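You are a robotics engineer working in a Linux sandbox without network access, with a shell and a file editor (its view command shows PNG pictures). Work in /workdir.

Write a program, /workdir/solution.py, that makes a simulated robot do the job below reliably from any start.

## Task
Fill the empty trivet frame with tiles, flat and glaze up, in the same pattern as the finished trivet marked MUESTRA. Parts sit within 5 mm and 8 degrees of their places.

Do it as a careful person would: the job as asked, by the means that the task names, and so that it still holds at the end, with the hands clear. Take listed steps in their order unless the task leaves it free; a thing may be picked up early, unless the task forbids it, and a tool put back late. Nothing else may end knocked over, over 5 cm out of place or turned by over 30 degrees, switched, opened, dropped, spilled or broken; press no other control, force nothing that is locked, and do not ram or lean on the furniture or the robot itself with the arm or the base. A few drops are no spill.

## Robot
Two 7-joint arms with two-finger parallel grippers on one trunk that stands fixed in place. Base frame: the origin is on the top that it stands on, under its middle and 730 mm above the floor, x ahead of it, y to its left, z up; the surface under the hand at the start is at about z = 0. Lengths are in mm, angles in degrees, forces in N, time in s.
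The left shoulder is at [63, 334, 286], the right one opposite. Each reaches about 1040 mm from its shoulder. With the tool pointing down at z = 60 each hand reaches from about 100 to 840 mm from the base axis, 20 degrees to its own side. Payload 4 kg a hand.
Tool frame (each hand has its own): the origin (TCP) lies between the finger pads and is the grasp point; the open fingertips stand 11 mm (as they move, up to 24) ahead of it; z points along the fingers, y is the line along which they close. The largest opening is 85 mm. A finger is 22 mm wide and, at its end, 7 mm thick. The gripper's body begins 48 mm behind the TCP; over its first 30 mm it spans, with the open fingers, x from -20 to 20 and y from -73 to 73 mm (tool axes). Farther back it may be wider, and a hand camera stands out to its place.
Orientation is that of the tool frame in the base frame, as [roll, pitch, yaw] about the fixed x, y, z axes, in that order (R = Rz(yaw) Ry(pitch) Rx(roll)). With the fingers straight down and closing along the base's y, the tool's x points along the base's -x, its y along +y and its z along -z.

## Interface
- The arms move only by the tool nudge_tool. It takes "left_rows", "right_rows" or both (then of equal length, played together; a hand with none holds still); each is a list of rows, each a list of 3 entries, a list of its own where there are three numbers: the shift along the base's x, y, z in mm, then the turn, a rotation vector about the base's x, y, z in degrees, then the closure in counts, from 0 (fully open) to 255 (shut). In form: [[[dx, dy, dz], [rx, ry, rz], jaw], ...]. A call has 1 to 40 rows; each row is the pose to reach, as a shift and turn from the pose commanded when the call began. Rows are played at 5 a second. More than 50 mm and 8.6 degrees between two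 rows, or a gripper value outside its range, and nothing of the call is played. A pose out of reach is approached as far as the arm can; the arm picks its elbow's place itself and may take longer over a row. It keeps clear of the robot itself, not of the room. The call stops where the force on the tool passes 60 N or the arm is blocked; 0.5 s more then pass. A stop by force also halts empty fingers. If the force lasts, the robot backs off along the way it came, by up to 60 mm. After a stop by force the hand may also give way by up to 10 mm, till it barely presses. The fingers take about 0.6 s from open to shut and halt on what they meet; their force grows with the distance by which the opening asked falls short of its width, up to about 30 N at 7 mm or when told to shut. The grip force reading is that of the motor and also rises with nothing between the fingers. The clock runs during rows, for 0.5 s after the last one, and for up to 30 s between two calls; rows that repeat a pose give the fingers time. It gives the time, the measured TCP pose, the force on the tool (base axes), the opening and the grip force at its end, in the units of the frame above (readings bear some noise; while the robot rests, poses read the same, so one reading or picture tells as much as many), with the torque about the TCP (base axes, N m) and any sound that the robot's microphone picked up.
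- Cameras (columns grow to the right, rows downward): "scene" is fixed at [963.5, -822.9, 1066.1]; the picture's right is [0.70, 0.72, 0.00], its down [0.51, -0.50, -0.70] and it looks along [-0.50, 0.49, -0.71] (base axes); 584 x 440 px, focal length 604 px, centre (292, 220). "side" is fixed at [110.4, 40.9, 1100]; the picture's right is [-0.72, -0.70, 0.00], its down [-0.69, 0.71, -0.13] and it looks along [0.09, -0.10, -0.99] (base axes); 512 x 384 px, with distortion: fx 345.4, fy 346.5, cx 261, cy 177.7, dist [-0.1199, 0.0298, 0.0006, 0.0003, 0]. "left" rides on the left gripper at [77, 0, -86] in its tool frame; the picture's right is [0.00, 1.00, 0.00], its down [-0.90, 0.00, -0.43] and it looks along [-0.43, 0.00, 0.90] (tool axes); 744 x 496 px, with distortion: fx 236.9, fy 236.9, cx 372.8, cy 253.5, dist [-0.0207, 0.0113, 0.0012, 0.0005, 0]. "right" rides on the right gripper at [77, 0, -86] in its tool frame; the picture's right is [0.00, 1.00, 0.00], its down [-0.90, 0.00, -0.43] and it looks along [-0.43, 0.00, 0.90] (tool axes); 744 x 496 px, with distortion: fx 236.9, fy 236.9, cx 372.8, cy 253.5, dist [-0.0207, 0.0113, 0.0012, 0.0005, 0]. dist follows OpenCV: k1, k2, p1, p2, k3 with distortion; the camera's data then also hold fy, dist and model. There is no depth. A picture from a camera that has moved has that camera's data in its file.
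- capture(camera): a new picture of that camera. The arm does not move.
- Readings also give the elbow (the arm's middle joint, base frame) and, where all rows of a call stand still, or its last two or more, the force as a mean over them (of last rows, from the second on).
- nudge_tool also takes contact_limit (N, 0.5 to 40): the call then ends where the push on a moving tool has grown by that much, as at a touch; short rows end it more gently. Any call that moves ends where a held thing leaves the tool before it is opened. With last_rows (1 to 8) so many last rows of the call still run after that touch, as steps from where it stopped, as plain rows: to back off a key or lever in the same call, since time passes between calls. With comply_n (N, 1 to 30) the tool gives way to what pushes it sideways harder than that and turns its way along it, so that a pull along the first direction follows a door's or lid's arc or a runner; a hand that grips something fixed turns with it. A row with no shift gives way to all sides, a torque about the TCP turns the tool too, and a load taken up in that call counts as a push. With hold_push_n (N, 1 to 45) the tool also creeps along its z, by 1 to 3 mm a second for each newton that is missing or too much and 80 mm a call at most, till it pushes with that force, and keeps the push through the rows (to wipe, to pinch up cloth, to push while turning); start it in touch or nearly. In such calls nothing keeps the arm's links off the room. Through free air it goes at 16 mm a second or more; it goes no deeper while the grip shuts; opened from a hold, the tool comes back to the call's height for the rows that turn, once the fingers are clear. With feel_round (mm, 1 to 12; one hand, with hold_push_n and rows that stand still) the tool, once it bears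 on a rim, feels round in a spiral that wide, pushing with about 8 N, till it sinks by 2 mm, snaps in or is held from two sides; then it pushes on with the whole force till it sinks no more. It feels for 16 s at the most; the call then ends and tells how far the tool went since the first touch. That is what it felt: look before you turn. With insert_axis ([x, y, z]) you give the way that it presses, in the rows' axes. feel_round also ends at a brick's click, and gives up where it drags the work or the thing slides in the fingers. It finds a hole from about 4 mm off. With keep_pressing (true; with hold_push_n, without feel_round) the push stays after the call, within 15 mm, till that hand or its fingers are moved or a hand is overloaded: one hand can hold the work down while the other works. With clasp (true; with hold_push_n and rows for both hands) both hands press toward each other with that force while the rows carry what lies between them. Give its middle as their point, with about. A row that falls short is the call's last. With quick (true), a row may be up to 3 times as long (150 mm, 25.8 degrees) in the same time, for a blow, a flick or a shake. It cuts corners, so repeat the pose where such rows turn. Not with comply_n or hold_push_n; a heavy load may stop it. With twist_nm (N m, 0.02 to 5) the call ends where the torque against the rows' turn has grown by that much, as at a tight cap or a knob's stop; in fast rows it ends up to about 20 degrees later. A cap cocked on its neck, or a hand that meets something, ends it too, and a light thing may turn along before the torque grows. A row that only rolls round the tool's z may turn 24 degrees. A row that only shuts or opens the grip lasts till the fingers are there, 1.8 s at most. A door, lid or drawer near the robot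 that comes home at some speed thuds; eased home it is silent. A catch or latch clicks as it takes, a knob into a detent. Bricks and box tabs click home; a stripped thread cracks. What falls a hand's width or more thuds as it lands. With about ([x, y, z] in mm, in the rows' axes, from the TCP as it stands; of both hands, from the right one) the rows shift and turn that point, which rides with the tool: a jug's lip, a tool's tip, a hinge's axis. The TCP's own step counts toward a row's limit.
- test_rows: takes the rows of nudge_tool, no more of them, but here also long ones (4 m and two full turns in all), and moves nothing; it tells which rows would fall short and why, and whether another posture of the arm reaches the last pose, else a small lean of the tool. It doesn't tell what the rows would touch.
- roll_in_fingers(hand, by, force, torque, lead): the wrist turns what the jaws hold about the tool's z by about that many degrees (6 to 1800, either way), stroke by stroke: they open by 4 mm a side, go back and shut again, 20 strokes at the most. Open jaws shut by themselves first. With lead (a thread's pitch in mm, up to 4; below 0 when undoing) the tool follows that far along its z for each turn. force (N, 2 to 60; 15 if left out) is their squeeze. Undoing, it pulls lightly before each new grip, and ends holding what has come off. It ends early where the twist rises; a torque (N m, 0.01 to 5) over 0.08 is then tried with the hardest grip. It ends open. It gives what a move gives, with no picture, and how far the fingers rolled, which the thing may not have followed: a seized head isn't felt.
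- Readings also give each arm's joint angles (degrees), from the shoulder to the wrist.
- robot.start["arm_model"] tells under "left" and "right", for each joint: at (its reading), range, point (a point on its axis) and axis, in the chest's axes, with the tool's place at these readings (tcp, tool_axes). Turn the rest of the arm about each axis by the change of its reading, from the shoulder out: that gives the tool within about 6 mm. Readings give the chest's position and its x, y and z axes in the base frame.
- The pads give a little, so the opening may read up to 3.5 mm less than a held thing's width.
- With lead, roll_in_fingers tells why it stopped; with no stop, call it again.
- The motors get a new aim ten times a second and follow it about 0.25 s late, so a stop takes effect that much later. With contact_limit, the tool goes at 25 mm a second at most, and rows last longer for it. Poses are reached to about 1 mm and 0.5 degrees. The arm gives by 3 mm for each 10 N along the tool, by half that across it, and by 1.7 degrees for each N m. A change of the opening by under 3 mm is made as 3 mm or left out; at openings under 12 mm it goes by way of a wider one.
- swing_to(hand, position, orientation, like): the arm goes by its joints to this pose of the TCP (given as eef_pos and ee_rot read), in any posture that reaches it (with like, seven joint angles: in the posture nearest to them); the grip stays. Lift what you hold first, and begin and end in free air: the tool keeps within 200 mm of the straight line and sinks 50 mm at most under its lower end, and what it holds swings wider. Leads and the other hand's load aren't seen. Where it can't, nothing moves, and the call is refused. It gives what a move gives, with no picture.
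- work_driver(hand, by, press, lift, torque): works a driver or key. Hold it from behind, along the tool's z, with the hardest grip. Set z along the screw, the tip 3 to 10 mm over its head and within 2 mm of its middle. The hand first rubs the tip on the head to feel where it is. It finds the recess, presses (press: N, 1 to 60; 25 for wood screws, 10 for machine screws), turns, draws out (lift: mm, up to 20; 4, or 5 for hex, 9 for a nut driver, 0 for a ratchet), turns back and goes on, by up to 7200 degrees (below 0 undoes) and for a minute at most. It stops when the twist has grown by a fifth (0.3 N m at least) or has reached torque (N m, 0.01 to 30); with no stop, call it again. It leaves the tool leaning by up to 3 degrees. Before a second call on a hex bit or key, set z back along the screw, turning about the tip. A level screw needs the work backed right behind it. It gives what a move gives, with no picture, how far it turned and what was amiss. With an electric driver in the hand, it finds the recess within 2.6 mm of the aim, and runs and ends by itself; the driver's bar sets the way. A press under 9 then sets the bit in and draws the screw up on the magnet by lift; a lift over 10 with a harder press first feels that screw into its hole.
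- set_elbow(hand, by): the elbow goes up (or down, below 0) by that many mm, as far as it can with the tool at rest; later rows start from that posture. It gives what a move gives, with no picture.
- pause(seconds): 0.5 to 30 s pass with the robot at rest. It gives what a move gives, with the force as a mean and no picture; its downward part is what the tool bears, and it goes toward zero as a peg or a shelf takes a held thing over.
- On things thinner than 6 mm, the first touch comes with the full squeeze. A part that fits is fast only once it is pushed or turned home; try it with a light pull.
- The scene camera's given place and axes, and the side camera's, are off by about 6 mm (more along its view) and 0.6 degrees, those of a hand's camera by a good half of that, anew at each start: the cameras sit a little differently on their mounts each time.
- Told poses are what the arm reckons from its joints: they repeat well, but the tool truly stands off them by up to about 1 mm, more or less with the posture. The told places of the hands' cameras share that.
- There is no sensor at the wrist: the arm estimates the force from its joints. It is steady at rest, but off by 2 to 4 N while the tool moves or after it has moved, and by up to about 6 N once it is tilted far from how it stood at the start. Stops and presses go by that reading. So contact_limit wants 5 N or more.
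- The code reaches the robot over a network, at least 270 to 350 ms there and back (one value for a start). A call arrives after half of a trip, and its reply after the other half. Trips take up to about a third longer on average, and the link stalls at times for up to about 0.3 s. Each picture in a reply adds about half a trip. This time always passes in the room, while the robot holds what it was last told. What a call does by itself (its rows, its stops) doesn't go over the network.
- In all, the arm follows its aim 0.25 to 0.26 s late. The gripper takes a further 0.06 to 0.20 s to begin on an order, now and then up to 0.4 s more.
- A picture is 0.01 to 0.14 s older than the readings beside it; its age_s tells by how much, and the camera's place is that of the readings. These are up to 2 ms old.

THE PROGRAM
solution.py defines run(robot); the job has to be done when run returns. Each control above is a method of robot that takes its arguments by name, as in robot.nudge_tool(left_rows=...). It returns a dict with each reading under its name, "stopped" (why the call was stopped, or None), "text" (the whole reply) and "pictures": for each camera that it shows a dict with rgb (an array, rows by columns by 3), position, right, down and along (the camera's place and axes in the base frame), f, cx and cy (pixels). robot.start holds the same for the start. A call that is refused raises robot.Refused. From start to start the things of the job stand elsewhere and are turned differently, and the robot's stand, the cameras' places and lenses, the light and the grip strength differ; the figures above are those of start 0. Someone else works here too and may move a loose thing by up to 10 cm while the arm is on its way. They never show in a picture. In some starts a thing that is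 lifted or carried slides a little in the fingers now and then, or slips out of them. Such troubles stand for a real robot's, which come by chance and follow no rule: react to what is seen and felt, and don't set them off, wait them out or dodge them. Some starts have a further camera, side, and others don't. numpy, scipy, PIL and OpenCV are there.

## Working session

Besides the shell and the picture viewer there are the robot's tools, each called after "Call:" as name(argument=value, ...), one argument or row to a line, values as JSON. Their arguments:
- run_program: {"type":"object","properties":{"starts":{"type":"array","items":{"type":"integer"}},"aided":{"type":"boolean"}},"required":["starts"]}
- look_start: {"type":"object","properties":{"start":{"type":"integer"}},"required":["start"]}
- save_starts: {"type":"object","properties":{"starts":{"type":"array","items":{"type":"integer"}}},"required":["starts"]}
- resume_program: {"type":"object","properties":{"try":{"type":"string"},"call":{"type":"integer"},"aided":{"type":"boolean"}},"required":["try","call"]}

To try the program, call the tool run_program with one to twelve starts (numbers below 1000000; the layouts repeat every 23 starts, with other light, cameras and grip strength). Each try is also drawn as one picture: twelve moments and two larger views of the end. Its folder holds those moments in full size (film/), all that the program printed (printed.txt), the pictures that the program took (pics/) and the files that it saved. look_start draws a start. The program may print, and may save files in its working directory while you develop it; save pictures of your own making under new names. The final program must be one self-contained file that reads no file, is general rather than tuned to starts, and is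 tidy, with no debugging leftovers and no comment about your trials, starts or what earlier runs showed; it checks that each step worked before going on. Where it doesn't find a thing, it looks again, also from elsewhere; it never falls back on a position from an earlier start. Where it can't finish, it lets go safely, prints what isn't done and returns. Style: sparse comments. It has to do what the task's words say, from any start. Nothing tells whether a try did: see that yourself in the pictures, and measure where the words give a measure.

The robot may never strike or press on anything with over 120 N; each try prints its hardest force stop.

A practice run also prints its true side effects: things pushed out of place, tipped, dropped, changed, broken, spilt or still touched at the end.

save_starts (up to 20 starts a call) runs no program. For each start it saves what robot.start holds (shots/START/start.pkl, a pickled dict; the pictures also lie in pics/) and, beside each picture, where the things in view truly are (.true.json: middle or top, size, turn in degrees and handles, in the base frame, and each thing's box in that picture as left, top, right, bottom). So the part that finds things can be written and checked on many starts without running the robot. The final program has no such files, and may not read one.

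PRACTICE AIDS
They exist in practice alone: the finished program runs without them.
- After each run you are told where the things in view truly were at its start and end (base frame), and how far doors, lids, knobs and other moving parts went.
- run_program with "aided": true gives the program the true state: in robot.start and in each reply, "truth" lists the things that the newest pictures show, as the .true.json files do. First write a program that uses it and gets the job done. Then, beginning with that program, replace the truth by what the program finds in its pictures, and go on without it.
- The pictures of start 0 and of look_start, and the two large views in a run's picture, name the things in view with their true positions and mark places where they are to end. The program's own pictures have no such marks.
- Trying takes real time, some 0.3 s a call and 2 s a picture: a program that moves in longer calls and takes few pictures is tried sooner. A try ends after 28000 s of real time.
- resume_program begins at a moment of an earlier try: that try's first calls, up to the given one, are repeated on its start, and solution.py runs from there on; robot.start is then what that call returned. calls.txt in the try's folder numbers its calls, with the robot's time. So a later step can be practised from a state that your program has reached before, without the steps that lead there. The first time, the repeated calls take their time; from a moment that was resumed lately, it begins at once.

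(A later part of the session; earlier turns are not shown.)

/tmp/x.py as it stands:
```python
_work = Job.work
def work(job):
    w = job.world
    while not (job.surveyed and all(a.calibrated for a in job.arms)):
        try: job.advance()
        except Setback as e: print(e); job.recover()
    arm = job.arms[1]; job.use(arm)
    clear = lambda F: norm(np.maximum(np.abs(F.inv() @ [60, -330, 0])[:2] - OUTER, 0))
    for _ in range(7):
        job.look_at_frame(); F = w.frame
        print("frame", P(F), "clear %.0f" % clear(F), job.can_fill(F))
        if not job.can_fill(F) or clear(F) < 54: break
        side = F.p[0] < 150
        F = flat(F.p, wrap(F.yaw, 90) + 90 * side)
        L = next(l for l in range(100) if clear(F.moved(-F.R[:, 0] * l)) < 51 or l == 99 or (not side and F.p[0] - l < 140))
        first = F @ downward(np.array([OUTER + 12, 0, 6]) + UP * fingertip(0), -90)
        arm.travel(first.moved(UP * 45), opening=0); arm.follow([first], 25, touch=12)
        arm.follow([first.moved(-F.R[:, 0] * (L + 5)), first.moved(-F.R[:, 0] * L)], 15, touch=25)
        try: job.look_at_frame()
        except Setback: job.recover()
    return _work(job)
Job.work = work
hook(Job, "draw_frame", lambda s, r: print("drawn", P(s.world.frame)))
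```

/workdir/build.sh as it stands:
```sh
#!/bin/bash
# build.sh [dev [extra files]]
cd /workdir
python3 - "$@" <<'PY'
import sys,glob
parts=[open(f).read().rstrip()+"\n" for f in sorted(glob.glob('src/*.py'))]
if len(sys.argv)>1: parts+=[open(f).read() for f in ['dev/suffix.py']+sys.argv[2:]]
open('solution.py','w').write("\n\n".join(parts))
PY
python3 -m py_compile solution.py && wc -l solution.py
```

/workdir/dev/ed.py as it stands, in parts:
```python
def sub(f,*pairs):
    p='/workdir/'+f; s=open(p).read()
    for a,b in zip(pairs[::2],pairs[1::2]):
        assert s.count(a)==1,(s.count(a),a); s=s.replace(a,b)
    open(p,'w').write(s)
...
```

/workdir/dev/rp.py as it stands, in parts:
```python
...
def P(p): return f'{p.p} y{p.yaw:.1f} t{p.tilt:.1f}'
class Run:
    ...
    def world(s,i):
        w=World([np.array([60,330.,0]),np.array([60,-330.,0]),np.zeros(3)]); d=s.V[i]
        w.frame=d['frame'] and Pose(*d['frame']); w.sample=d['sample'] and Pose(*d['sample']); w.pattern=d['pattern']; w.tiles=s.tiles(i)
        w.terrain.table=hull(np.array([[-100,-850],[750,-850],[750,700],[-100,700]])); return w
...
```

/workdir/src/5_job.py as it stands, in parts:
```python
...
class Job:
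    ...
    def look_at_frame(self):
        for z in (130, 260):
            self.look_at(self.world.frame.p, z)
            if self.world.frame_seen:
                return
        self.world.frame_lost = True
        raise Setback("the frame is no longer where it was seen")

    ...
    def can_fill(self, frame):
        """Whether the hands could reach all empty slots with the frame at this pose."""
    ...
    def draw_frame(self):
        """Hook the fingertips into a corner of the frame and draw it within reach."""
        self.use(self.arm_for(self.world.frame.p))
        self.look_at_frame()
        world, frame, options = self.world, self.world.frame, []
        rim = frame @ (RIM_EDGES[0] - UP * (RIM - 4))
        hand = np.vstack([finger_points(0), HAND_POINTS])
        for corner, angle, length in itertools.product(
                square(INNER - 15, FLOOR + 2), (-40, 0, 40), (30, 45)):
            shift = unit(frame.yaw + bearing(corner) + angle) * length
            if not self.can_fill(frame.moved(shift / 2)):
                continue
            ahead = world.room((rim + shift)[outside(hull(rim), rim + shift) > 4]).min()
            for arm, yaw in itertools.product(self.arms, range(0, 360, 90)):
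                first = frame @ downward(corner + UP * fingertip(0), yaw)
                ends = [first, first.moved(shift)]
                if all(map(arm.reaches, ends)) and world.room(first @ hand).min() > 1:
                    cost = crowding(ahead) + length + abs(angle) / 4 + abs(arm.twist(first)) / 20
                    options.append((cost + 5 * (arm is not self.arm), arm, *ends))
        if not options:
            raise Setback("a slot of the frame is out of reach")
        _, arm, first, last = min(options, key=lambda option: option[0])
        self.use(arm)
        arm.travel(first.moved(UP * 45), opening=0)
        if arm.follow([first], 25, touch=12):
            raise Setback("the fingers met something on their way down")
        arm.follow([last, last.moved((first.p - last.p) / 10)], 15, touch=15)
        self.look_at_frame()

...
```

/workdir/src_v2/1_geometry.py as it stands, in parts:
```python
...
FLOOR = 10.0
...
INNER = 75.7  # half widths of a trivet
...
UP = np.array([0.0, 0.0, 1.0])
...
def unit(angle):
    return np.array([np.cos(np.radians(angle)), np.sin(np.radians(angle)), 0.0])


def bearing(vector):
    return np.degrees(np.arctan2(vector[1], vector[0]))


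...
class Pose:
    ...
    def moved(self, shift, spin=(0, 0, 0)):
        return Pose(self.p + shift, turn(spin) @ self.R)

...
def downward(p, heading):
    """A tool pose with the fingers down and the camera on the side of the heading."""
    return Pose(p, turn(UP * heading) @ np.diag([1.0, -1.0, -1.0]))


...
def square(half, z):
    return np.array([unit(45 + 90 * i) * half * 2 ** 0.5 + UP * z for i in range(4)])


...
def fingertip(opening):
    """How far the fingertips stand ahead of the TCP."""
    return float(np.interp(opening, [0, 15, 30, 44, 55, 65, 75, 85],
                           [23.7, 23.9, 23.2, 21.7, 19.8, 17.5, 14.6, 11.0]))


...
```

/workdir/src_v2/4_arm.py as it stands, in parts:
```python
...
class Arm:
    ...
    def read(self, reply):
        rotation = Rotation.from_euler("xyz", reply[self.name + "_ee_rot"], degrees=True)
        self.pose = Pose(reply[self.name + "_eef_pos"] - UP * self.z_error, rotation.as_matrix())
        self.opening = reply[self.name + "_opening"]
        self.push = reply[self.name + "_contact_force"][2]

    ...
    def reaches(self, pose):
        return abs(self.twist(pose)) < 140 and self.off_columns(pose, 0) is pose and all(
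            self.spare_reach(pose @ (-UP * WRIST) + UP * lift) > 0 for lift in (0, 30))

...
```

```bash
cd /workdir && cat src/4_arm.py; cat dev/suffix.py; cat dev/ed.py
```

```text
# ---------------------------------------------------------------- the arms

WRIST = 309.4  # from the wrist joint to the TCP
REACH = (252.0, 716.0)  # from the shoulder to the wrist joint
KEEP_OUT = (([22, 0, -100], 133), ([0, 0, -WRIST], 112))  # from the hand and wrist to a column
STIFFNESS = 3.5  # N for each mm that the arm gives
HOVER = 100.0
OPENINGS = (0, 18.3, 25.2, 29.9, 34.6, 38.3, 44, 46.9, 52.5, 62, 85.3)
COUNTS = (255, 200, 180, 165, 152, 140, 124, 115, 100, 70, 0)


class Setback(Exception):
    """A step did not go as planned."""


class Arm:
    def __init__(self, robot, name):
        self.robot, self.name = robot, name
        self.side = 1 if name == "left" else -1
        models, chest = robot.start["arm_model"], robot.start["chest position"]
        self.columns = {hand: np.add(chest, models[hand]["point"][0]) * [1, 1, 0]
                        for hand in ("left", "right")}
        self.shoulder = self.columns[name] + UP * (chest[2] + models[name]["point"][1][2])
        self.base_sense = np.sign(models[name]["axis"][0][2])
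        self.z_error = 0.0
        self.read(robot.start)
        self.aim, self.jaw = self.pose, self.opening
        self.parked = self.fell_short = False
        picture = robot.start["pictures"][name]
        axes = Rotation.from_matrix(np.transpose([picture[k] for k in ("right", "down", "along")]))
        self.mount = self.pose.inv() @ Pose(picture["position"], axes.as_matrix())
        self.calibrated = False
        self.held = None  # a Tile in the tool's coordinates

    def read(self, reply):
        rotation = Rotation.from_euler("xyz", reply[self.name + "_ee_rot"], degrees=True)
        self.pose = Pose(reply[self.name + "_eef_pos"] - UP * self.z_error, rotation.as_matrix())
        self.opening = reply[self.name + "_opening"]
        self.push = reply[self.name + "_contact_force"][2]

    def view(self):
        picture = self.robot.capture(camera=self.name)["pictures"][self.name]
        return View(picture, self.pose, self.opening, self.mount)

    def sees_held_glaze(self):
        return self.held.pose.R[2, 2] < -0.7

    def coordinates(self, pose):
        """The wrist's radius and azimuth, and the tool's height, twist and lean."""
        wrist, lean = pose @ (-UP * WRIST) - self.shoulder, tipping(-pose.R[:, 2])
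        heading = bearing((turn(-lean) @ pose.R)[:, 0])
        return np.r_[norm(wrist[:2]), bearing(wrist), pose.p[2], wrap(heading - bearing(wrist)),
                     lean @ turn(UP * heading)]

    def pose_at(self, radius, azimuth, z, twist=0, *lean):
        R = turn(UP * (azimuth + twist)) @ turn(lean or (0, 0, 0)) @ downward(UP, 0).R
        return Pose([*(self.shoulder + unit(azimuth) * radius + R[:, 2] * WRIST)[:2], z], R)

    def twist(self, pose):
        return self.coordinates(pose)[3]

    def spare_reach(self, wrist):
        distance = norm(wrist - self.shoulder)
        short_of_other_arm = (wrist[..., 1] + self.shoulder[1]) * self.side + 80
        return np.min([distance - REACH[0], REACH[1] - distance, short_of_other_arm], 0)

    def reaches(self, pose):
        return abs(self.twist(pose)) < 140 and self.off_columns(pose, 0) is pose and all(
            self.spare_reach(pose @ (-UP * WRIST) + UP * lift) > 0 for lift in (0, 30))

    def off_columns(self, pose, margin=6):
        """The pose, shifted if need be to keep the hand clear of the arms' columns."""
        for column, (point, distance) in itertools.product(self.columns.values(), KEEP_OUT):
            away = (pose @ point - column) * [1, 1, 0]
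            lack = distance + margin + 0.08 * max(0, pose.p[2] - 80) - norm(away)
            if lack > 0:
                pose = pose.moved(away / norm(away) * lack)
        return pose

    def passable(self, pose):
        """A pose on the way, drawn in if need be to be within reach."""
        wrist = pose @ (-UP * WRIST) - self.shoulder
        return self.off_columns(pose.moved(unit(bearing(wrist)) * min(0, REACH[1] - norm(wrist))))

    def reaches_upright(self, points):
        """Whether it can take tiles whose glaze is at the points with upright fingers."""
        return self.spare_reach(points + UP * (WRIST + 18)) > 6

    def viewpoint(self, target, twist, z=HOVER, back=20):
        """A pose from which the camera sees the target, leaning where the reach asks for it."""
        azimuth = bearing(target - self.shoulder)
        upright = downward(np.r_[target[:2], z] - unit(azimuth + twist) * back, azimuth + twist)
        for lean in sorted(range(-40, 41, 4), key=abs):
            pose = self.off_columns(upright.moved(0, unit(azimuth + 90) * lean))
            if self.reaches(pose):
                return pose
        raise Setback("a place is out of reach")

    def arc(self, start, goal, bow=0):
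        """A way on which the wrist circles the shoulder and the last joint stays in range."""
        first, last = self.coordinates(start), self.coordinates(goal)
        count = int(max(norm(goal.p - start.p) / 30, abs(last[3] - first[3]) / 20)) + 2
        poses = []
        for share in np.linspace(0, 1, count):
            values = first + (last - first) * share
            values[0] = max(values[0] + bow * np.sin(np.pi * share), min(values[0], REACH[0]))
            poses.append(self.passable(self.pose_at(*values)))
        return poses

    def rows(self, poses):
        jaw = int(round(np.interp(self.jaw, OPENINGS, COUNTS)))
        return {self.name + "_rows": [
            [(pose.p - self.aim.p).tolist(), rotvec(pose.R @ self.aim.R.T).tolist(), jaw]
            for pose in poses]}

    def can_visit(self, *goals):
        poses = []
        for start, goal in zip((self.aim, *goals), goals):
            way = self.arc(start, goal)
            poses += way[::len(way) // 18 + 1] + [goal]
        return "short" not in self.robot.test_rows(**self.rows(poses))["text"]

    def play(self, poses, **options):
        """Play one call's rows. Tells why they stopped, if they did."""
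        before, reply = self.opening, self.robot.nudge_tool(**self.rows(poses), **options)
        self.read(reply)
        self.fell_short = "out of reach" in reply["text"]
        stopped = reply["stopped"] or ("the arm fell short" if self.fell_short else None)
        self.aim = self.pose if stopped else poses[-1]
        if self.held and (stopped or self.opening < before - 2):
            self.read(self.robot.pause(seconds=0.8))
        if self.held and self.opening < THICK / 2:
            self.held = None
            raise Setback("the tile slipped out of the fingers")
        return stopped

    def follow(self, poses, speed, touch=None):
        """Move through the poses, at speed mm a second. True if a touch ended the move."""
        poses = [self.aim] + poses
        shifts = [b.p - a.p for a, b in zip(poses, poses[1:])]
        spins = [rotvec(b.R @ a.R.T) for a, b in zip(poses, poses[1:])]
        times = np.r_[0, np.cumsum(np.maximum(norm(shifts) * 5 / speed, norm(spins) / 8) + 1e-6)]
        rows = []
        for time in np.linspace(0, times[-1], int(times[-1]) + 2)[1:]:
            place = np.interp(time, times, np.arange(len(times)))
            i = min(int(place), len(shifts) - 1)
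            rows.append(poses[i].moved(shifts[i] * (place - i), spins[i] * (place - i)))
        size = 20 if norm(spins).sum() > 160 else 40
        options = {"contact_limit": touch} if touch else {}
        for first in range(0, len(rows), size):
            stopped = self.play(rows[first:first + size], **options)
            if stopped and touch:
                return True
            if stopped:
                raise Setback(stopped)
        return False

    def settle(self, goal, tolerance=0.5):
        """Take out what the joints' friction leaves of the last move."""
        for _ in range(2):
            error = goal.p - self.pose.p
            if tolerance < norm(error) < 4:
                self.play([self.aim.moved(error)] * 2)

    def grip(self, opening):
        self.jaw = opening
        self.play([self.aim] * 2)

    def rise(self, z):
        if self.pose.p[2] < z - 2:
            goal = self.aim.moved(UP * (z - self.aim.p[2]))
            self.follow([self.passable(goal) if self.fell_short or z > HOVER else goal], 90)

    def travel(self, goal, opening=OPENINGS[-1]):
        """Go to a pose in free air, or close to it, with an empty hand."""
        self.rise(min(HOVER, goal.p[2]))
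        self.jaw, self.parked = opening, False
        level = min(max(self.aim.p[2], goal.p[2]), 180)
        ends = [pose.moved(UP * max(0, level - pose.p[2])) for pose in (self.aim, goal)]
        try:
            self.follow(self.arc(*ends) + [goal], 210)
        except Setback:
            if not self.fell_short or norm(self.pose.p - goal.p) > 25:
                raise
        if norm(self.pose.p - self.aim.p) > 2.2:
            self.aim = self.pose

    def swing(self, goal):
        """Go to an upright pose by the joints, into a posture with the elbow up."""
        self.read(self.robot.swing_to(
            hand=self.name, position=goal.p.tolist(), orientation=[180, 0, float(goal.yaw)],
            like=[float(goal.yaw * self.base_sense), 0, 0, 115, 0, 65, 0]))
        self.aim = goal if norm(self.pose.p - goal.p) < 6 else self.pose

    def park(self):
        """Get out of the other arm's way."""
        if self.parked:
            return
        goal = self.pose_at(300, 55 * self.side, 270)
        self.rise(HOVER)
        try:
            self.rise(220)
            self.swing(goal)
        except (Setback, self.robot.Refused):
            self.follow(self.arc(self.aim, goal), 210)
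            with suppress(self.robot.Refused):
                self.swing(goal)
        self.parked = True
# ---------------------------------------------------------------- DEV
import pickle, time, traceback
np.set_printoptions(precision=1, suppress=True, linewidth=200)
LOG = open("dev.txt", "w"); VIEWS = []; CLOCK = [0, 0]
def log(*a): print(f"[{CLOCK[0]:.0f} c{CLOCK[1]}]", *a, file=LOG, flush=True)
def P(p): return f"{p.p} y{p.yaw:.1f} t{tipping(p.R[:, 2] * np.sign(p.R[2, 2]))[:2]}"
class Spy:
    def __init__(s, r):
        s.r = r; s.start = r.start; s.Refused = r.Refused
        if r.start.get("t", 1) > 0:
            s.start = {**r.start, **r.pause(seconds=0.5), "pictures": {n: r.capture(camera=n)["pictures"][n] for n in ("left", "right")}}
    def __getattr__(s, n):
        def f(**k):
            CLOCK[1] += 1
            try: o = getattr(s.r, n)(**k)
            except s.Refused as e: log("REFUSED", n, e); raise
            CLOCK[0] = o.get("t", CLOCK[0]); s.last = o
            if n == "test_rows" and "short" in o["text"]: log("TEST", o["text"][:260])
            if n == "swing_to": log("swing", o[k["hand"] + "_joint angles"], o["stopped"])
            if "sound" in o or "heard" in o.get("text", ""): log("SOUND", o["text"][-150:].replace("\n", "|"))
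            return o
        return f
def hook(cls, name, after=None, before=None):
    old = getattr(cls, name)
    def new(self, *a, **k):
        if before: before(self, *a, **k)
        try: r = old(self, *a, **k)
        except Setback as e:
            if not getattr(e, "seen", 0): e.seen = 1; log("SETBACK", name, e)
            raise
        if after: after(self, r, *a, **k)
        return r
    setattr(cls, name, new)
hook(Arm, "play", lambda s, r, poses, **k: log("  play", s.name[0], len(poses), poses[-1].p, "e", s.pose.p - poses[-1].p, rotvec(s.pose.R @ poses[-1].R.T), "F", s.push, "op", s.opening, "J3/7", s.robot.last[s.name + "_joint angles"][2::4], r or ""))
def _v(s, v): VIEWS.append(dict(call=CLOCK[1], hand=s.name, tool=(s.pose.p, s.pose.R), mount=(s.mount.p, s.mount.R), opening=s.opening, held=s.held and (s.held.colour, s.held.pose.p, s.held.pose.R), frame=JOB.world.frame and (JOB.world.frame.p, JOB.world.frame.R), sample=JOB.world.sample and (JOB.world.sample.p, JOB.world.sample.R), pattern=JOB.world.pattern, tiles=[(t.colour, t.shape.name, t.pose.p, t.pose.R, t.blur) for t in JOB.world.tiles]))
hook(Arm, "view", _v)
def _b(s, v): s._old = {t: t.pose for t in s.tiles}
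def _a(s, r, v):
    log("  view", len(VIEWS) - 1, "frame", s.frame_seen and P(s.frame), "n", len(s.tiles), "seated", len(s.seated()), *[f"clay{c[:2]}" for c in s.clay], *[f"-{t.colour}{t.pose.p}" for t in s._old if t not in s.tiles], *[f"+{t.colour}{P(t.pose)}" for t in s.tiles if t not in s._old], *[f"~{t.colour}{P(t.pose)}" for t in s.tiles if t in s._old and norm(t.pose.p - s._old[t].p) > 5])
hook(World, "update", _a, _b)
hook(World, "entry", lambda s, r, i, aim, w, k=None: JOB.arm.held and log("  entry", w, r[0].p - SLOTS[i].pose.p, round(r[0].yaw - aim.yaw, 1), "play %.2f" % r[1]))
hook(Job, "survey", lambda s, r: log("SURVEY", s.missing(), s.world.pattern and "".join(c[0] for c in s.world.pattern), s.world.sample and P(s.world.sample)))
hook(Job, "calibrate", lambda s, r: log("CALIB", s.arm.name, "z %.2f" % s.arm.z_error, s.arm.mount.p, Rotation.from_matrix(s.arm.mount.R).as_euler("xyz", degrees=True).round(2).tolist()))
hook(Job, "take", None, lambda s, p: log("TAKE", p.arm.name, p.tile.colour, P(p.tile.pose), np.array(p.grip), "slot", p.index, "cost %.1f" % p.cost))
hook(Job, "measure_hold", lambda s, r, v, sl: log("  hold", "free" if sl[2] > 1 else "", r.pose.p.round(2).tolist(), P(r.pose).split("]", 1)[1], r.seen, "%.2f %.2f" % (r.support, r.cost)))
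hook(Job, "slide", lambda s, r, t, g: log("SLID", P(t.pose), t in s.world.tiles, seats(s.world)), lambda s, t, g: log("SLIDE", t.colour, P(t.pose), "to", P(g)))
hook(World, "triangulate", lambda s, r, t, v: log("TRI", t.colour, P(t.pose), "->", r and P(r.pose)))
hook(Job, "check_flatness", lambda s, r: log("FLAT", len(s.world.seated())))
hook(World, "upset_tile", lambda s, r, v, p, k: log("UPSET", p, r and (r.colour, r.solid.mean(0), r.pose.R[:, 2], r.pose.R[:, 0])))
def restore(job, name, call):
    """dev: take the trivets and mounts from an earlier try"""
    V = [d for d in pickle.load(open(f"/workdir/runs/{name}/views.pkl", "rb")) if d["call"] <= call] if isinstance(name, str) else name
    w, d = job.world, V[-1]
    w.frame, w.sample, w.pattern, w.frame_lost = Pose(*d["frame"]), Pose(*d["sample"]), d["pattern"], False
    for a in job.arms: a.mount, a.calibrated = Pose(*[d for d in V if d["hand"] == a.name][-1]["mount"]), True
    job.survey()
    job.handled.update(w.seated().keys())
def seats(w): return " ".join(f"{i}:{(SLOTS[i].aim.inv() @ w.frame.inv() @ t.pose).p[:2]}{wrap(t.pose.yaw - (w.frame @ SLOTS[i].pose).yaw, t.shape.period):+.1f}" for i, t in w.seated().items())
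hook(Job, "release", lambda s, r: log("RELEASED", seats(s.world)))
for n in ("inspect", "insert", "lay_aside", "step", "advance", "look_around", "make_room"): hook(Job, n)
def run(robot):
    global JOB
    JOB = job = Job(Spy(robot)); t0 = time.process_time()
    try:
        done = job.work(); job.withdraw(); print("Done" if done else ("NOT DONE", job.missing()))
    except Exception: traceback.print_exc(); log(traceback.format_exc()); print(traceback.format_exc()[-700:])
    w = job.world
    if w.frame and w.seated(): print("t", CLOCK, "cpu %.0f" % (time.process_time() - t0), "worst", np.max([t.miss(w.frame @ SLOTS[i].pose) for i, t in w.seated().items()], 0))
    pickle.dump(VIEWS, open("views.pkl", "wb"))
def sub(f,*pairs):
    p='/workdir/'+f; s=open(p).read()
    for a,b in zip(pairs[::2],pairs[1::2]):
        assert s.count(a)==1,(s.count(a),a); s=s.replace(a,b)
    open(p,'w').write(s)
def cut(f,a,b,new):
    p='/workdir/'+f; s=open(p).read(); i=s.index(a); j=s.index(b,i) if b else len(s)
    open(p,'w').write(s[:i]+new+s[j:])
G,V,W,A,J=['src/'+n+'.py' for n in('1_geometry','2_vision','3_world','4_arm','5_job')]
```

```bash
cd /workdir && cat src/3_world.py
```

```text
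# ---------------------------------------------------------------- what lies on the table

class Tile:
    def __init__(self, colour, shape, pose, blur=np.inf):
        self.colour, self.shape, self.pose, self.blur = colour, shape, pose, blur

    def at(self, pose):
        return Tile(self.colour, self.shape, pose)

    @property
    def solid(self):
        return self.pose @ self.shape.solid

    @property
    def level(self):
        return self.pose.tilt < 0.01

    def miss(self, pose):
        """The distance and the angle by which the tile is off a level pose."""
        return (norm((self.pose.p - pose.p)[:2]),
                abs(wrap(self.pose.yaw - pose.yaw, self.shape.period)))

    def shown_by(self, view):
        face = self.pose @ self.shape.face
        return view.shows(self.colour, face).sum() > 0.7 * view.sees(face).sum()


def blur(view, point):
    """How coarsely the view shows a point: its distance, lengthened by the slant."""
    sight = view.cam.p - point
    return sight @ sight / max(sight[2], 1)


class Terrain:
    """A map of the bare table, the boards, and the places where something tall may stand."""

    CELL = 5.0
    TALL = 85.0

    def __init__(self):
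        self.cells = np.dstack(np.meshgrid(
            np.arange(-150, 850, self.CELL), np.arange(-900, 900, self.CELL), [0.0]))
        self.wood = np.zeros(self.cells.shape[:2])
        self.open_air = np.zeros(self.wood.shape, bool)
        self.table = hull(square(50, 0))
        self.off_board = self.off_tall = np.zeros(self.wood.shape)

    def under(self, view):
        return norm(self.cells - view.cam.p) < 1.7 * view.cam.p[2]

    def map_ground(self, view):
        near = self.under(view)
        cells = self.cells[near]
        bare = view.at(shrink(view.masks["table"], 9), view.project(cells))
        self.table = hull(np.vstack([self.table, cells[bare, :2]]))
        vote = 1.0 * view.shows("wood", cells + UP * BOARD) - view.shows("table", cells)
        self.wood[near] = np.where(vote, vote, self.wood[near])
        table, boards = opened(self.wood < 0, 3), np.zeros(self.wood.shape, np.uint8)
        for outline in outlines(opened(closed(self.wood > 0, 3), 3)):
            if outside(self.table, self.cells[outline[:, 1], outline[:, 0]]).max() < 30:
                cv2.fillConvexPoly(boards, cv2.convexHull(outline), 1)
        self.off_board = self.distance((boards > 0) & ~table)

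    def map_air(self, view, solids):
        """Note the places over which the view shows only the ground and the known solids."""
        near = self.under(view)
        low = view.masks["table"] | view.masks["wood"] | (view.clear & ~view.without(solids).clear)
        low = closed(low, 7) & view.clear
        self.open_air[near] |= np.all([view.at(low, view.project(self.cells[near] + UP * z))
                                       for z in range(0, 71, 10)], 0)
        self.off_tall = self.distance(closed(opened(~self.open_air, 3), 7)) - self.CELL

    def distance(self, mask):
        away, within = (cv2.distanceTransform(np.uint8(m), cv2.DIST_L2, 5) for m in (~mask, mask))
        return (np.minimum(away, 99) - np.minimum(within, 99)) * self.CELL

    def at(self, layer, points):
        index = ((points - self.cells[0, 0]) / self.CELL).round().astype(int)
        return layer[index[..., 1].clip(0, len(layer) - 1), index[..., 0].clip(0, len(layer.T) - 1)]

    def room(self, points):
        return np.min([points[..., 2]] + [np.maximum(self.at(layer, points), points[..., 2] - top)
                                          for top, layer in self.layers], 0)

    @property
    def layers(self):
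        return (BOARD, self.off_board), (self.TALL, self.off_tall)


class World:
    def __init__(self, posts):
        self.posts = [(hull([post + unit(angle) * 58 for angle in range(0, 360, 30)]), 300.0)
                      for post in posts]
        self.terrain = Terrain()
        self.frame = self.sample = self.pattern = None
        self.frame_seen, self.frame_lost = False, True
        self.tiles = []
        self.clay = []  # places where a tile may lie on its edge or upside down

    def update(self, view):
        high = view.cam.p[2] > 170
        if high:
            self.terrain.map_ground(view.without(self.solids()))
        self.track_trivets(view)
        self.track_tiles(view)
        if self.frame_seen and self.pattern:
            self.find_seated(view)
        self.find_tiles(view)
        if high:
            self.terrain.map_air(view, self.solids())
            self.find_clay(view)

    def solids(self):
        return [tile.solid for tile in self.tiles] + [
            pose @ np.vstack([square(OUTER + 4, 0), square(OUTER + 4, FLOOR + THICK)])
            for pose in (self.frame, self.sample) if pose]

    def sample_tiles(self):
        return [Tile(colour, slot.shape, slot.pose) for colour, slot in zip(self.pattern, SLOTS)]

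    def all_tiles(self):
        return self.tiles + [tile.at(self.sample @ tile.pose)
                             for tile in (self.sample_tiles() if self.sample else [])]

    def track_trivets(self, view):
        self.track_frame(view)
        lost = self.frame_lost or not self.sample
        if self.sample and blur(view, self.sample.p) < 500:
            result = fit_trivet(view, self.sample, self.sample_tiles())
            if result.seen > 120 and result.support > 0.6:
                self.sample = result.pose.levelled(0)
            lost |= result.seen > 120 and result.support <= 0.6
        for pose in find_trivets(view, self.terrain.table) if lost else []:
            self.identify(view, pose)

    def track_frame(self, view):
        self.frame_seen = False
        if not self.frame or blur(view, self.frame.p) > 500:
            return
        seated = [tile.at(self.frame.inv() @ tile.pose) for tile in self.seated().values()]
        result = fit_trivet(view.without([tile.solid for tile in self.loose()]), self.frame, seated)
        self.frame_seen = result.seen > 35 and result.support > 0.6
        if self.frame_seen:
            self.move_frame(result.pose.levelled(0))
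        elif result.seen > 35:
            self.frame_lost = True

    def move_frame(self, pose):
        for tile in self.tiles:
            if self.frame and self.inside(self.frame, tile.pose.p):
                tile.pose = pose @ self.frame.inv() @ tile.pose
        self.frame, self.frame_lost = pose, False

    def identify(self, view, pose):
        def like(known):
            yaw = known.yaw if known else 0
            return flat(pose.p, yaw + wrap(pose.yaw - yaw, 90))

        pattern = read_pattern(view, like(self.sample))
        nearer = self.frame and self.sample and (
            norm(pose.p - self.frame.p) < norm(pose.p - self.sample.p))
        if nearer or pattern.count(None) > 5:
            self.move_frame(like(self.frame))
            self.track_frame(view)
        elif None not in pattern and (self.pattern or "?" not in pattern):
            self.sample, self.pattern = like(self.sample), self.pattern or pattern
            self.tiles = [tile for tile in self.tiles if not self.part_of_sample(tile.pose.p)]

    @staticmethod
    def inside(trivet, point, half=OUTER):
        return bool(trivet) and np.abs(trivet.inv() @ point)[:2].max() < half

    def part_of_sample(self, point):
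        return self.inside(self.sample, point, INNER) and point[2] < FLOOR + THICK + 8

    def grounds(self, tile):
        """The heights of what the tile's lowest part can be resting on."""
        point = tile.pose.p if tile.pose.tilt < 5 else tile.solid[tile.solid[:, 2].argmin()]
        if self.inside(self.frame, point, INNER + 3):
            return [FLOOR]
        off_board = float(self.terrain.at(self.terrain.off_board, point))
        return [0] * (off_board > -8) + [BOARD] * (off_board < 20)

    def refit(self, tile, views):
        crowded = tile.shape is DIAMOND and self.inside(self.frame, tile.pose.p, INNER)
        result = fit_tile(views, tile.shape, tile.colour, tile.pose, self.grounds(tile),
                          7 if crowded and len(views) == 1 else 4)
        good = result.support > 0.7 and result.pose.tilt < STANDING
        return result if good and tile.at(result.pose).shown_by(views[-1]) else None

    def track_tiles(self, view):
        for tile in list(self.tiles):
            coarse = blur(view, tile.pose.p)
            if coarse > max(260, min(tile.blur + 20, 700)):
                continue
            others = [other for other in self.tiles if other is not tile]
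            rest = view.without([other.solid for other in others
                                 if other.pose.p[2] > tile.pose.p[2] + 3])
            if rest.sees(tile.pose @ (tile.shape.points * 1.15)).mean() < 0.8:
                continue
            result = self.refit(tile, [rest])
            if result and all(norm(other.pose.p - result.pose.p) > 12 for other in others):
                tile.pose, tile.blur = result.pose, coarse
            elif result or coarse < 1.5 * view.cam.p[2]:
                self.forget(tile)

    def forget(self, tile):
        self.tiles = [other for other in self.tiles if other is not tile]

    def find_seated(self, view):
        for index in set(range(len(SLOTS))) - set(self.seated()):
            tile = Tile(self.pattern[index], SLOTS[index].shape, self.frame @ SLOTS[index].aim)
            if tile.shown_by(view) and all(tile.miss(other.pose)[0] > 22 for other in self.tiles):
                self.add_tile([view], tile.colour, tile.shape, [tile.pose])

    def find_tiles(self, view):
        for colour in COLOURS:
            rest = view.without([tile.pose @ (tile.shape.corners * 1.08)
                                 for tile in self.all_tiles() if tile.colour == colour])
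            for outline in outlines(closed(view.masks[colour] & rest.clear, 3)):
                ground = view.on_plane(outline, BOARD + THICK)
                if (450 < area(ground) < 3200 and blur(view, ground.mean(0)) < 700
                        and outside(self.terrain.table, ground.mean(0)) < 30):
                    self.add_tile([view], colour, *tile_guesses(view, blob_corners(outline)))

    def add_tile(self, views, colour, shape, guesses):
        fits = [self.refit(Tile(colour, shape, guess), views) for guess in guesses]
        fits = [result for result in fits if result and result.seen >= 8 + 24 * len(views)
                and 5 < result.pose.p[2] < 50 and not self.part_of_sample(result.pose.p)]
        if not fits:
            return None
        pose = min(fits, key=lambda result: result.cost + 0.002 * result.pose.tilt).pose
        self.tiles = [tile for tile in self.tiles if norm(tile.pose.p - pose.p) > 12]
        self.tiles.append(Tile(colour, shape, pose, blur(views[0], pose.p)))
        return self.tiles[-1]

    def triangulate(self, tile, views):
        """Settle a tilted tile's pose from two views. None if they disagree."""
        self.forget(tile)
        sight = views[0].cam.p - tile.pose.p
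        found = self.add_tile(views, tile.colour, tile.shape, [
            pose.moved(sight * rise / sight[2]) for rise in (0, -5, 5)
            for pose in (tile.pose, tile.pose.levelled(tile.pose.p[2]))])
        if not found:
            self.clay.append(tile.solid.mean(0))
        return found

    def bare_clay(self, view):
        """The clay in the view that is part of neither a known tile nor a trivet."""
        beside_tiles = view.without([tile.solid for tile in self.all_tiles()]).clear
        beside_all = view.without(self.solids()).clear
        vivid = view.rgb[..., 0] > view.rgb[..., 2] + 75
        return view.masks["clay"] & np.where(vivid, beside_tiles, beside_all)

    def find_clay(self, view):
        self.clay = [place for place in self.clay
                     if blur(view, place) > 400 or not view.sees(place)]
        for outline in outlines(opened(self.bare_clay(view), int(1400 / view.cam.p[2]) | 1)):
            ground = view.on_plane(outline, RIM)
            place = ground.mean(0)
            if (250 < area(ground) < 5000 and blur(view, place) < 450
                    and self.terrain.at(self.terrain.off_tall, place) > -25
                    and outside(self.terrain.table, place) < 0):
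                self.clay = [other for other in self.clay if norm(other - place) > 40] + [place]

    def evidence(self, view, colour):
        """How well each pixel suits the clay and the glaze of a tile that is not yet known."""
        clay = self.bare_clay(view)
        glaze = view.masks[colour] & view.without([tile.solid for tile in self.all_tiles()
                                                   if tile.colour == colour]).clear
        telling = view.masks["table"] | view.masks["wood"] | clay | glaze
        doubt = np.where(telling, -1, -0.3 * (view.clear & ~view.masks["clay"]) - 0.1)
        return cv2.GaussianBlur(np.dstack([doubt + 2 * clay, doubt + 2 * glaze]), (0, 0), 1.5)

    def upset_tile(self, views, place, kinds):
        """The tile of one of these colours and shapes that lies at the place, any side up."""
        options = []
        for colour, shape in kinds:
            evidence = [self.evidence(view, colour) for view in views]
            pose, score, share = fit_solid(views, evidence, shape, place)
            if pose.R[2, 2] < -0.985:
                pose = pose.moved(0, -tipping(-pose.R[:, 2]))
            tile = Tile(colour, shape, pose)
            if share > 0.35 and not self.part_of_sample(tile.solid.mean(0) + UP * THICK / 2):
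                options.append((score, tile))
        if not options:
            return None
        tile = max(options, key=lambda option: option[0])[1]
        for view in views:
            self.terrain.map_air(view, self.solids() + [tile.solid])
        return tile

    def seated(self):
        """The tiles that lie flat in a slot of their colour, by slot."""
        if not (self.frame and self.pattern):
            return {}
        return {index: tile for index, slot in enumerate(SLOTS) for tile in self.tiles
                if tile.colour == self.pattern[index] and tile.shape is slot.shape and tile.level
                and np.less(tile.miss(self.frame @ slot.pose), (4.6, 7)).all()}

    def loose(self):
        seated = self.seated().values()
        return [tile for tile in self.tiles if tile not in seated]

    def obstacles(self, skip=None):
        """Everything in the way, as outlines with the height of their tops."""
        things = [(hull(tile.solid), tile.solid[:, 2].max())
                  for tile in self.tiles if tile is not skip]
        if self.frame:
            things += [(hull(self.frame @ wall), RIM) for wall in WALLS]
        if self.sample:
            things += [(hull(self.sample @ square(OUTER, 0)), RIM),
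                       (hull(self.sample @ square(INNER, 0)), FLOOR + THICK)]
        return things + self.posts

    def room(self, points, skip=None):
        """How far each point is from the nearest thing."""
        room = self.terrain.room(points)
        for outline, top in self.obstacles(skip):
            low = points[..., 2] - top < room
            room[low] = np.minimum(room[low], np.maximum(outside(outline, points[low]),
                                                         points[low][:, 2] - top))
        return room

    def height_under(self, points):
        """The height of the tallest thing under or close beside each point."""
        things = self.obstacles() + [(hull(self.sample @ square(OUTER, 0)), LABEL)]
        return np.max([top * (outside(outline, points) < 8) for outline, top in things]
                      + [top * (self.terrain.at(layer, points) < 0)
                         for top, layer in self.terrain.layers], 0)

    def free_spots(self):
        """Places on the table or a board, and by how much each lacks room for a tile."""
        spots = self.terrain.cells[::3, ::3].reshape(-1, 3)
        spots = spots[outside(self.terrain.table, spots) < -70]
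        off_board = self.terrain.at(self.terrain.off_board, spots)
        spots[:, 2] = BOARD * (off_board < 0)
        lacks = [62 - outside(outline, spots) for outline, _ in self.obstacles()] + [
            95 - self.terrain.at(self.terrain.off_tall, spots),
            2 * np.where(off_board < 0, 30 + off_board, 58 - off_board)]
        return spots, np.max(lacks, 0).clip(0)

    def entry(self, index, aim, wanted, skip=None):
        """The pose near a slot's aim with the wanted gap all round, and the gap it has."""
        local = self.frame.inv()
        around = [hull(wall) for wall in WALLS] + [hull(local @ tile.solid)
                                                   for tile in self.tiles if tile is not skip]
        around = [outline for outline in around if outside(outline, aim.p) < 50]
        steps = np.arange(-4, 4.01, 0.2)
        shifts = np.dstack(np.meshgrid(steps, steps, [0.0])).reshape(-1, 3)
        options = []
        for yaw in np.arange(-3, 3.1, 0.5):
            outline = hull(aim.moved(0, UP * yaw) @ SLOTS[index].shape.corners)
            gaps = np.array([gap(outline, other, shifts[:, :2]) for other in around])
            cost = (np.square((wanted - gaps).clip(0)).sum(0)
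                    + 0.02 * norm(shifts) ** 2 + 0.1 * yaw ** 2)
            best = cost.argmin()
            options.append((cost[best], aim.moved(shifts[best], UP * yaw), gaps[:, best].min()))
        return min(options, key=lambda option: option[0])[1:]
```

```bash
cd /workdir && cat > /tmp/t.py <<'E'
exec(open('dev/rp.py').read())
class R:
    start=pickle.load(open('shots/7/start.pkl','rb')); Refused=KeyError
job=Job(R)
r=Run('033_start105'); w=job.world=r.world(len(r.V)-1)
print(P(w.frame), P(w.sample), [a.shoulder for a in job.arms])
frame=w.frame
print(job.can_fill(frame))
for corner in square(INNER-15,FLOOR+2):
  for angle in (-40,0,40):
    d=unit(frame.yaw+bearing(corner)+angle)
    print(corner,angle,d,[int(job.can_fill(frame.moved(d*l))) for l in range(0,60,5)])
  for arm in job.arms:
    print('  ',arm.name,[int(arm.reaches(frame@downward(corner+UP*fingertip(0),yaw))) for yaw in range(0,360,90)])
E
python3 /tmp/t.py; cat runs/033_start105/printed.txt | head -20; ls runs/033_start105
```

```text
[ 128.4 -195.8    0. ] y-4.5 t0.0 [ 480.5 -140.2    0. ] y9.3 t0.0 [array([  60.1, -329.9,  285.7]), array([ 60.1, 330.1, 285.7])]
False
[60.7 60.7 12. ] -40 [1. 0. 0.] [0, 0, 0, 0, 0, 0, 0, 0, 0, 0, 0, 1]
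[60.7 60.7 12. ] 0 [0.8 0.6 0. ] [0, 0, 0, 0, 0, 0, 0, 0, 1, 1, 1, 1]
[60.7 60.7 12. ] 40 [0.2 1.  0. ] [0, 0, 0, 0, 0, 0, 0, 0, 1, 1, 1, 1]
   right [0, 0, 0, 0]
   left [1, 0, 1, 1]
[-60.7  60.7  12. ] -40 [-0.  1.  0.] [0, 0, 0, 0, 0, 0, 0, 0, 0, 1, 1, 1]
[-60.7  60.7  12. ] 0 [-0.6  0.8  0. ] [0, 0, 0, 0, 0, 0, 0, 0, 0, 1, 1, 1]
[-60.7  60.7  12. ] 40 [-1.   0.2  0. ] [0, 0, 0, 0, 0, 0, 0, 0, 0, 0, 0, 0]
   right [0, 0, 0, 0]
   left [1, 0, 1, 1]
[-60.7 -60.7  12. ] -40 [-1. -0.  0.] [0, 0, 0, 0, 0, 0, 0, 0, 0, 0, 0, 0]
[-60.7 -60.7  12. ] 0 [-0.8 -0.6  0. ] [0, 0, 0, 0, 0, 0, 0, 0, 0, 0, 0, 0]
[-60.7 -60.7  12. ] 40 [-0.2 -1.   0. ] [0, 0, 0, 0, 0, 0, 0, 0, 0, 0, 0, 0]
   right [0, 0, 0, 0]
   left [0, 0, 0, 0]
[ 60.7 -60.7  12. ] -40 [ 0. -1.  0.] [0, 0, 0, 0, 0, 0, 0, 0, 0, 0, 0, 0]
[ 60.7 -60.7  12. ] 0 [ 0.6 -0.8  0. ] [0, 0, 0, 0, 0, 0, 0, 0, 0, 0, 0, 0]
[ 60.7 -60.7  12. ] 40 [ 1.  -0.2  0. ] [0, 0, 0, 0, 0, 0, 0, 0, 0, 0, 0, 0]
   right [0, 0, 0, 0]
   left [1, 0, 0, 0]
the fingers met something on their way down
frame [ 133.3 -147.7    0. ] y-4.2 t[-0.  0.] clear 96 True
frame [ 128.8 -194.6    0. ] y-4.5 t[-0.  0.] clear 50 False
Trying again: a slot of the frame is out of reach
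Trying again: a slot of the frame is out of reach
Trying again: a slot of the frame is out of reach
Trying again: a slot of the frame is out of reach
Trying again: a slot of the frame is out of reach
Trying again: a slot of the frame is out of reach
Trying again: a slot of the frame is out of reach
Trying again: a slot of the frame is out of reach
Trying again: a slot of the frame is out of reach
Trying again: a slot of the frame is out of reach
Trying again: a slot of the frame is out of reach
Trying again: a slot of the frame is out of reach
Trying again: a slot of the frame is out of reach
Trying again: a slot of the frame is out of reach
Trying again: a slot of the frame is out of reach
Trying again: a slot of the frame is out of reach
Trying again: a slot of the frame is out of reach
calls.txt
dev.txt
film
film.png
pics
printed.txt
solution.py
views.pkl
```

```bash
cd /workdir && cat > /tmp/e.py <<'E'
exec(open('dev/ed.py').read())
sub(J,"(-40, 0, 40), (30, 45)):","(-40, 0, 40), (25, 40, 55)):",
"if not self.can_fill(frame.moved(shift / 2)):","if not self.can_fill(frame.moved(shift * (1 - 12 / length))):",
"15, touch=15)\n        self.look_at_frame()","15, touch=25)\n        self.look_at_frame()")
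E
python3 /tmp/e.py && ./build.sh dev /tmp/x.py
```

```text
1990 solution.py
```

Call:
run_program(
  starts=[105],
)

```text
start 105: the program ran to its end; ended at 997 s after 525 calls; force stops 0; side effects: none; picture: runs/034_start105/film.png
truly, at the start (base frame, mm): empty trivet frame middle [225.0, -132.0, 9.0], turned -1.0 degrees; green diamond tile middle [166.0, 46.0, 13.0], turned 3.0 degrees; yellow diamond tile middle [380.0, -335.0, 15.0], turned -101.0 degrees; green diamond tile middle [365.0, -423.0, 15.0], turned 16.0 degrees; yellow diamond tile middle [336.0, 181.0, 15.0], turned -119.0 degrees; green diamond tile middle [425.0, 230.0, 15.0], turned -176.0 degrees; yellow diamond tile middle [222.0, -539.0, 13.0], turned -91.0 degrees; green diamond tile middle [326.0, -513.0, 15.0], turned -51.0 degrees; yellow diamond tile middle [333.0, 67.0, 15.0], turned -122.0 degrees; blue square tile middle [254.0, 136.0, 15.0], turned -164.0 degrees; blue square tile middle [441.0, 153.0, 15.0], turned 141.0 degrees; blue square tile middle [260.0, -424.0, 15.0], turned -162.0 degrees; blue square tile middle [444.0, -520.0, 15.0], turned -162.0 degrees; black diamond tile middle [423.0, 47.0, 15.0], turned -97.0 degrees; finished trivet middle [484.0, -138.0, 28.0], turned -80.0 degrees; cut tile board middle [324.0, -420.0, 4.0], turned -103.0 degrees
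truly, at the end (base frame, mm): empty trivet frame middle [159.0, -167.0, 9.0], turned 1.0 degrees; green diamond tile middle [197.0, -152.0, 17.0], turned 23.0 degrees; yellow diamond tile middle [144.0, -205.0, 17.0], turned -112.0 degrees; green diamond tile middle [175.0, -207.0, 17.0], turned 113.0 degrees; yellow diamond tile middle [196.0, -183.0, 17.0], turned 159.0 degrees; green diamond tile middle [143.0, -129.0, 17.0], turned 113.0 degrees; yellow diamond tile middle [122.0, -152.0, 17.0], turned -22.0 degrees; green diamond tile middle [120.0, -184.0, 17.0], turned 23.0 degrees; yellow diamond tile middle [175.0, -129.0, 17.0], turned -112.0 degrees; blue square tile middle [104.0, -114.0, 17.0], turned -180.0 degrees; blue square tile middle [213.0, -221.0, 17.0], turned 91.0 degrees; blue square tile middle [105.0, -222.0, 17.0], turned -89.0 degrees; blue square tile middle [212.0, -113.0, 17.0], turned -90.0 degrees; cut tile board middle [327.0, -434.0, 4.0], turned -100.0 degrees; black diamond tile middle [304.0, -359.0, 15.0], turned -107.0 degrees; orange t-shirt middle [427.0, 408.0, 37.0], its own corners (two of the hem, then the upper outer ends) [[359.0, 406.0, 8.0], [415.0, 410.0, 8.0], [459.0, 313.0, 7.0], [372.0, 485.0, 7.0]], the middle of its top edge [530.0, 397.0, 8.0], 21% lying open
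frame [ 224.8 -132.7    0. ] y-1.4 t[-0.  0.] clear 130 True
frame [ 140.2 -130.9    0. ] y-1.2 t[-0.  0.] clear 110 True
frame [ 140.  -190.9    0. ] y0.5 t[-0.  0.] clear 48 False
drawn [ 159.  -167.9    0. ] y0.5 t[-0.  0.]
Done
t [996.5, 525] cpu 54 worst [2.5 0.3]
```

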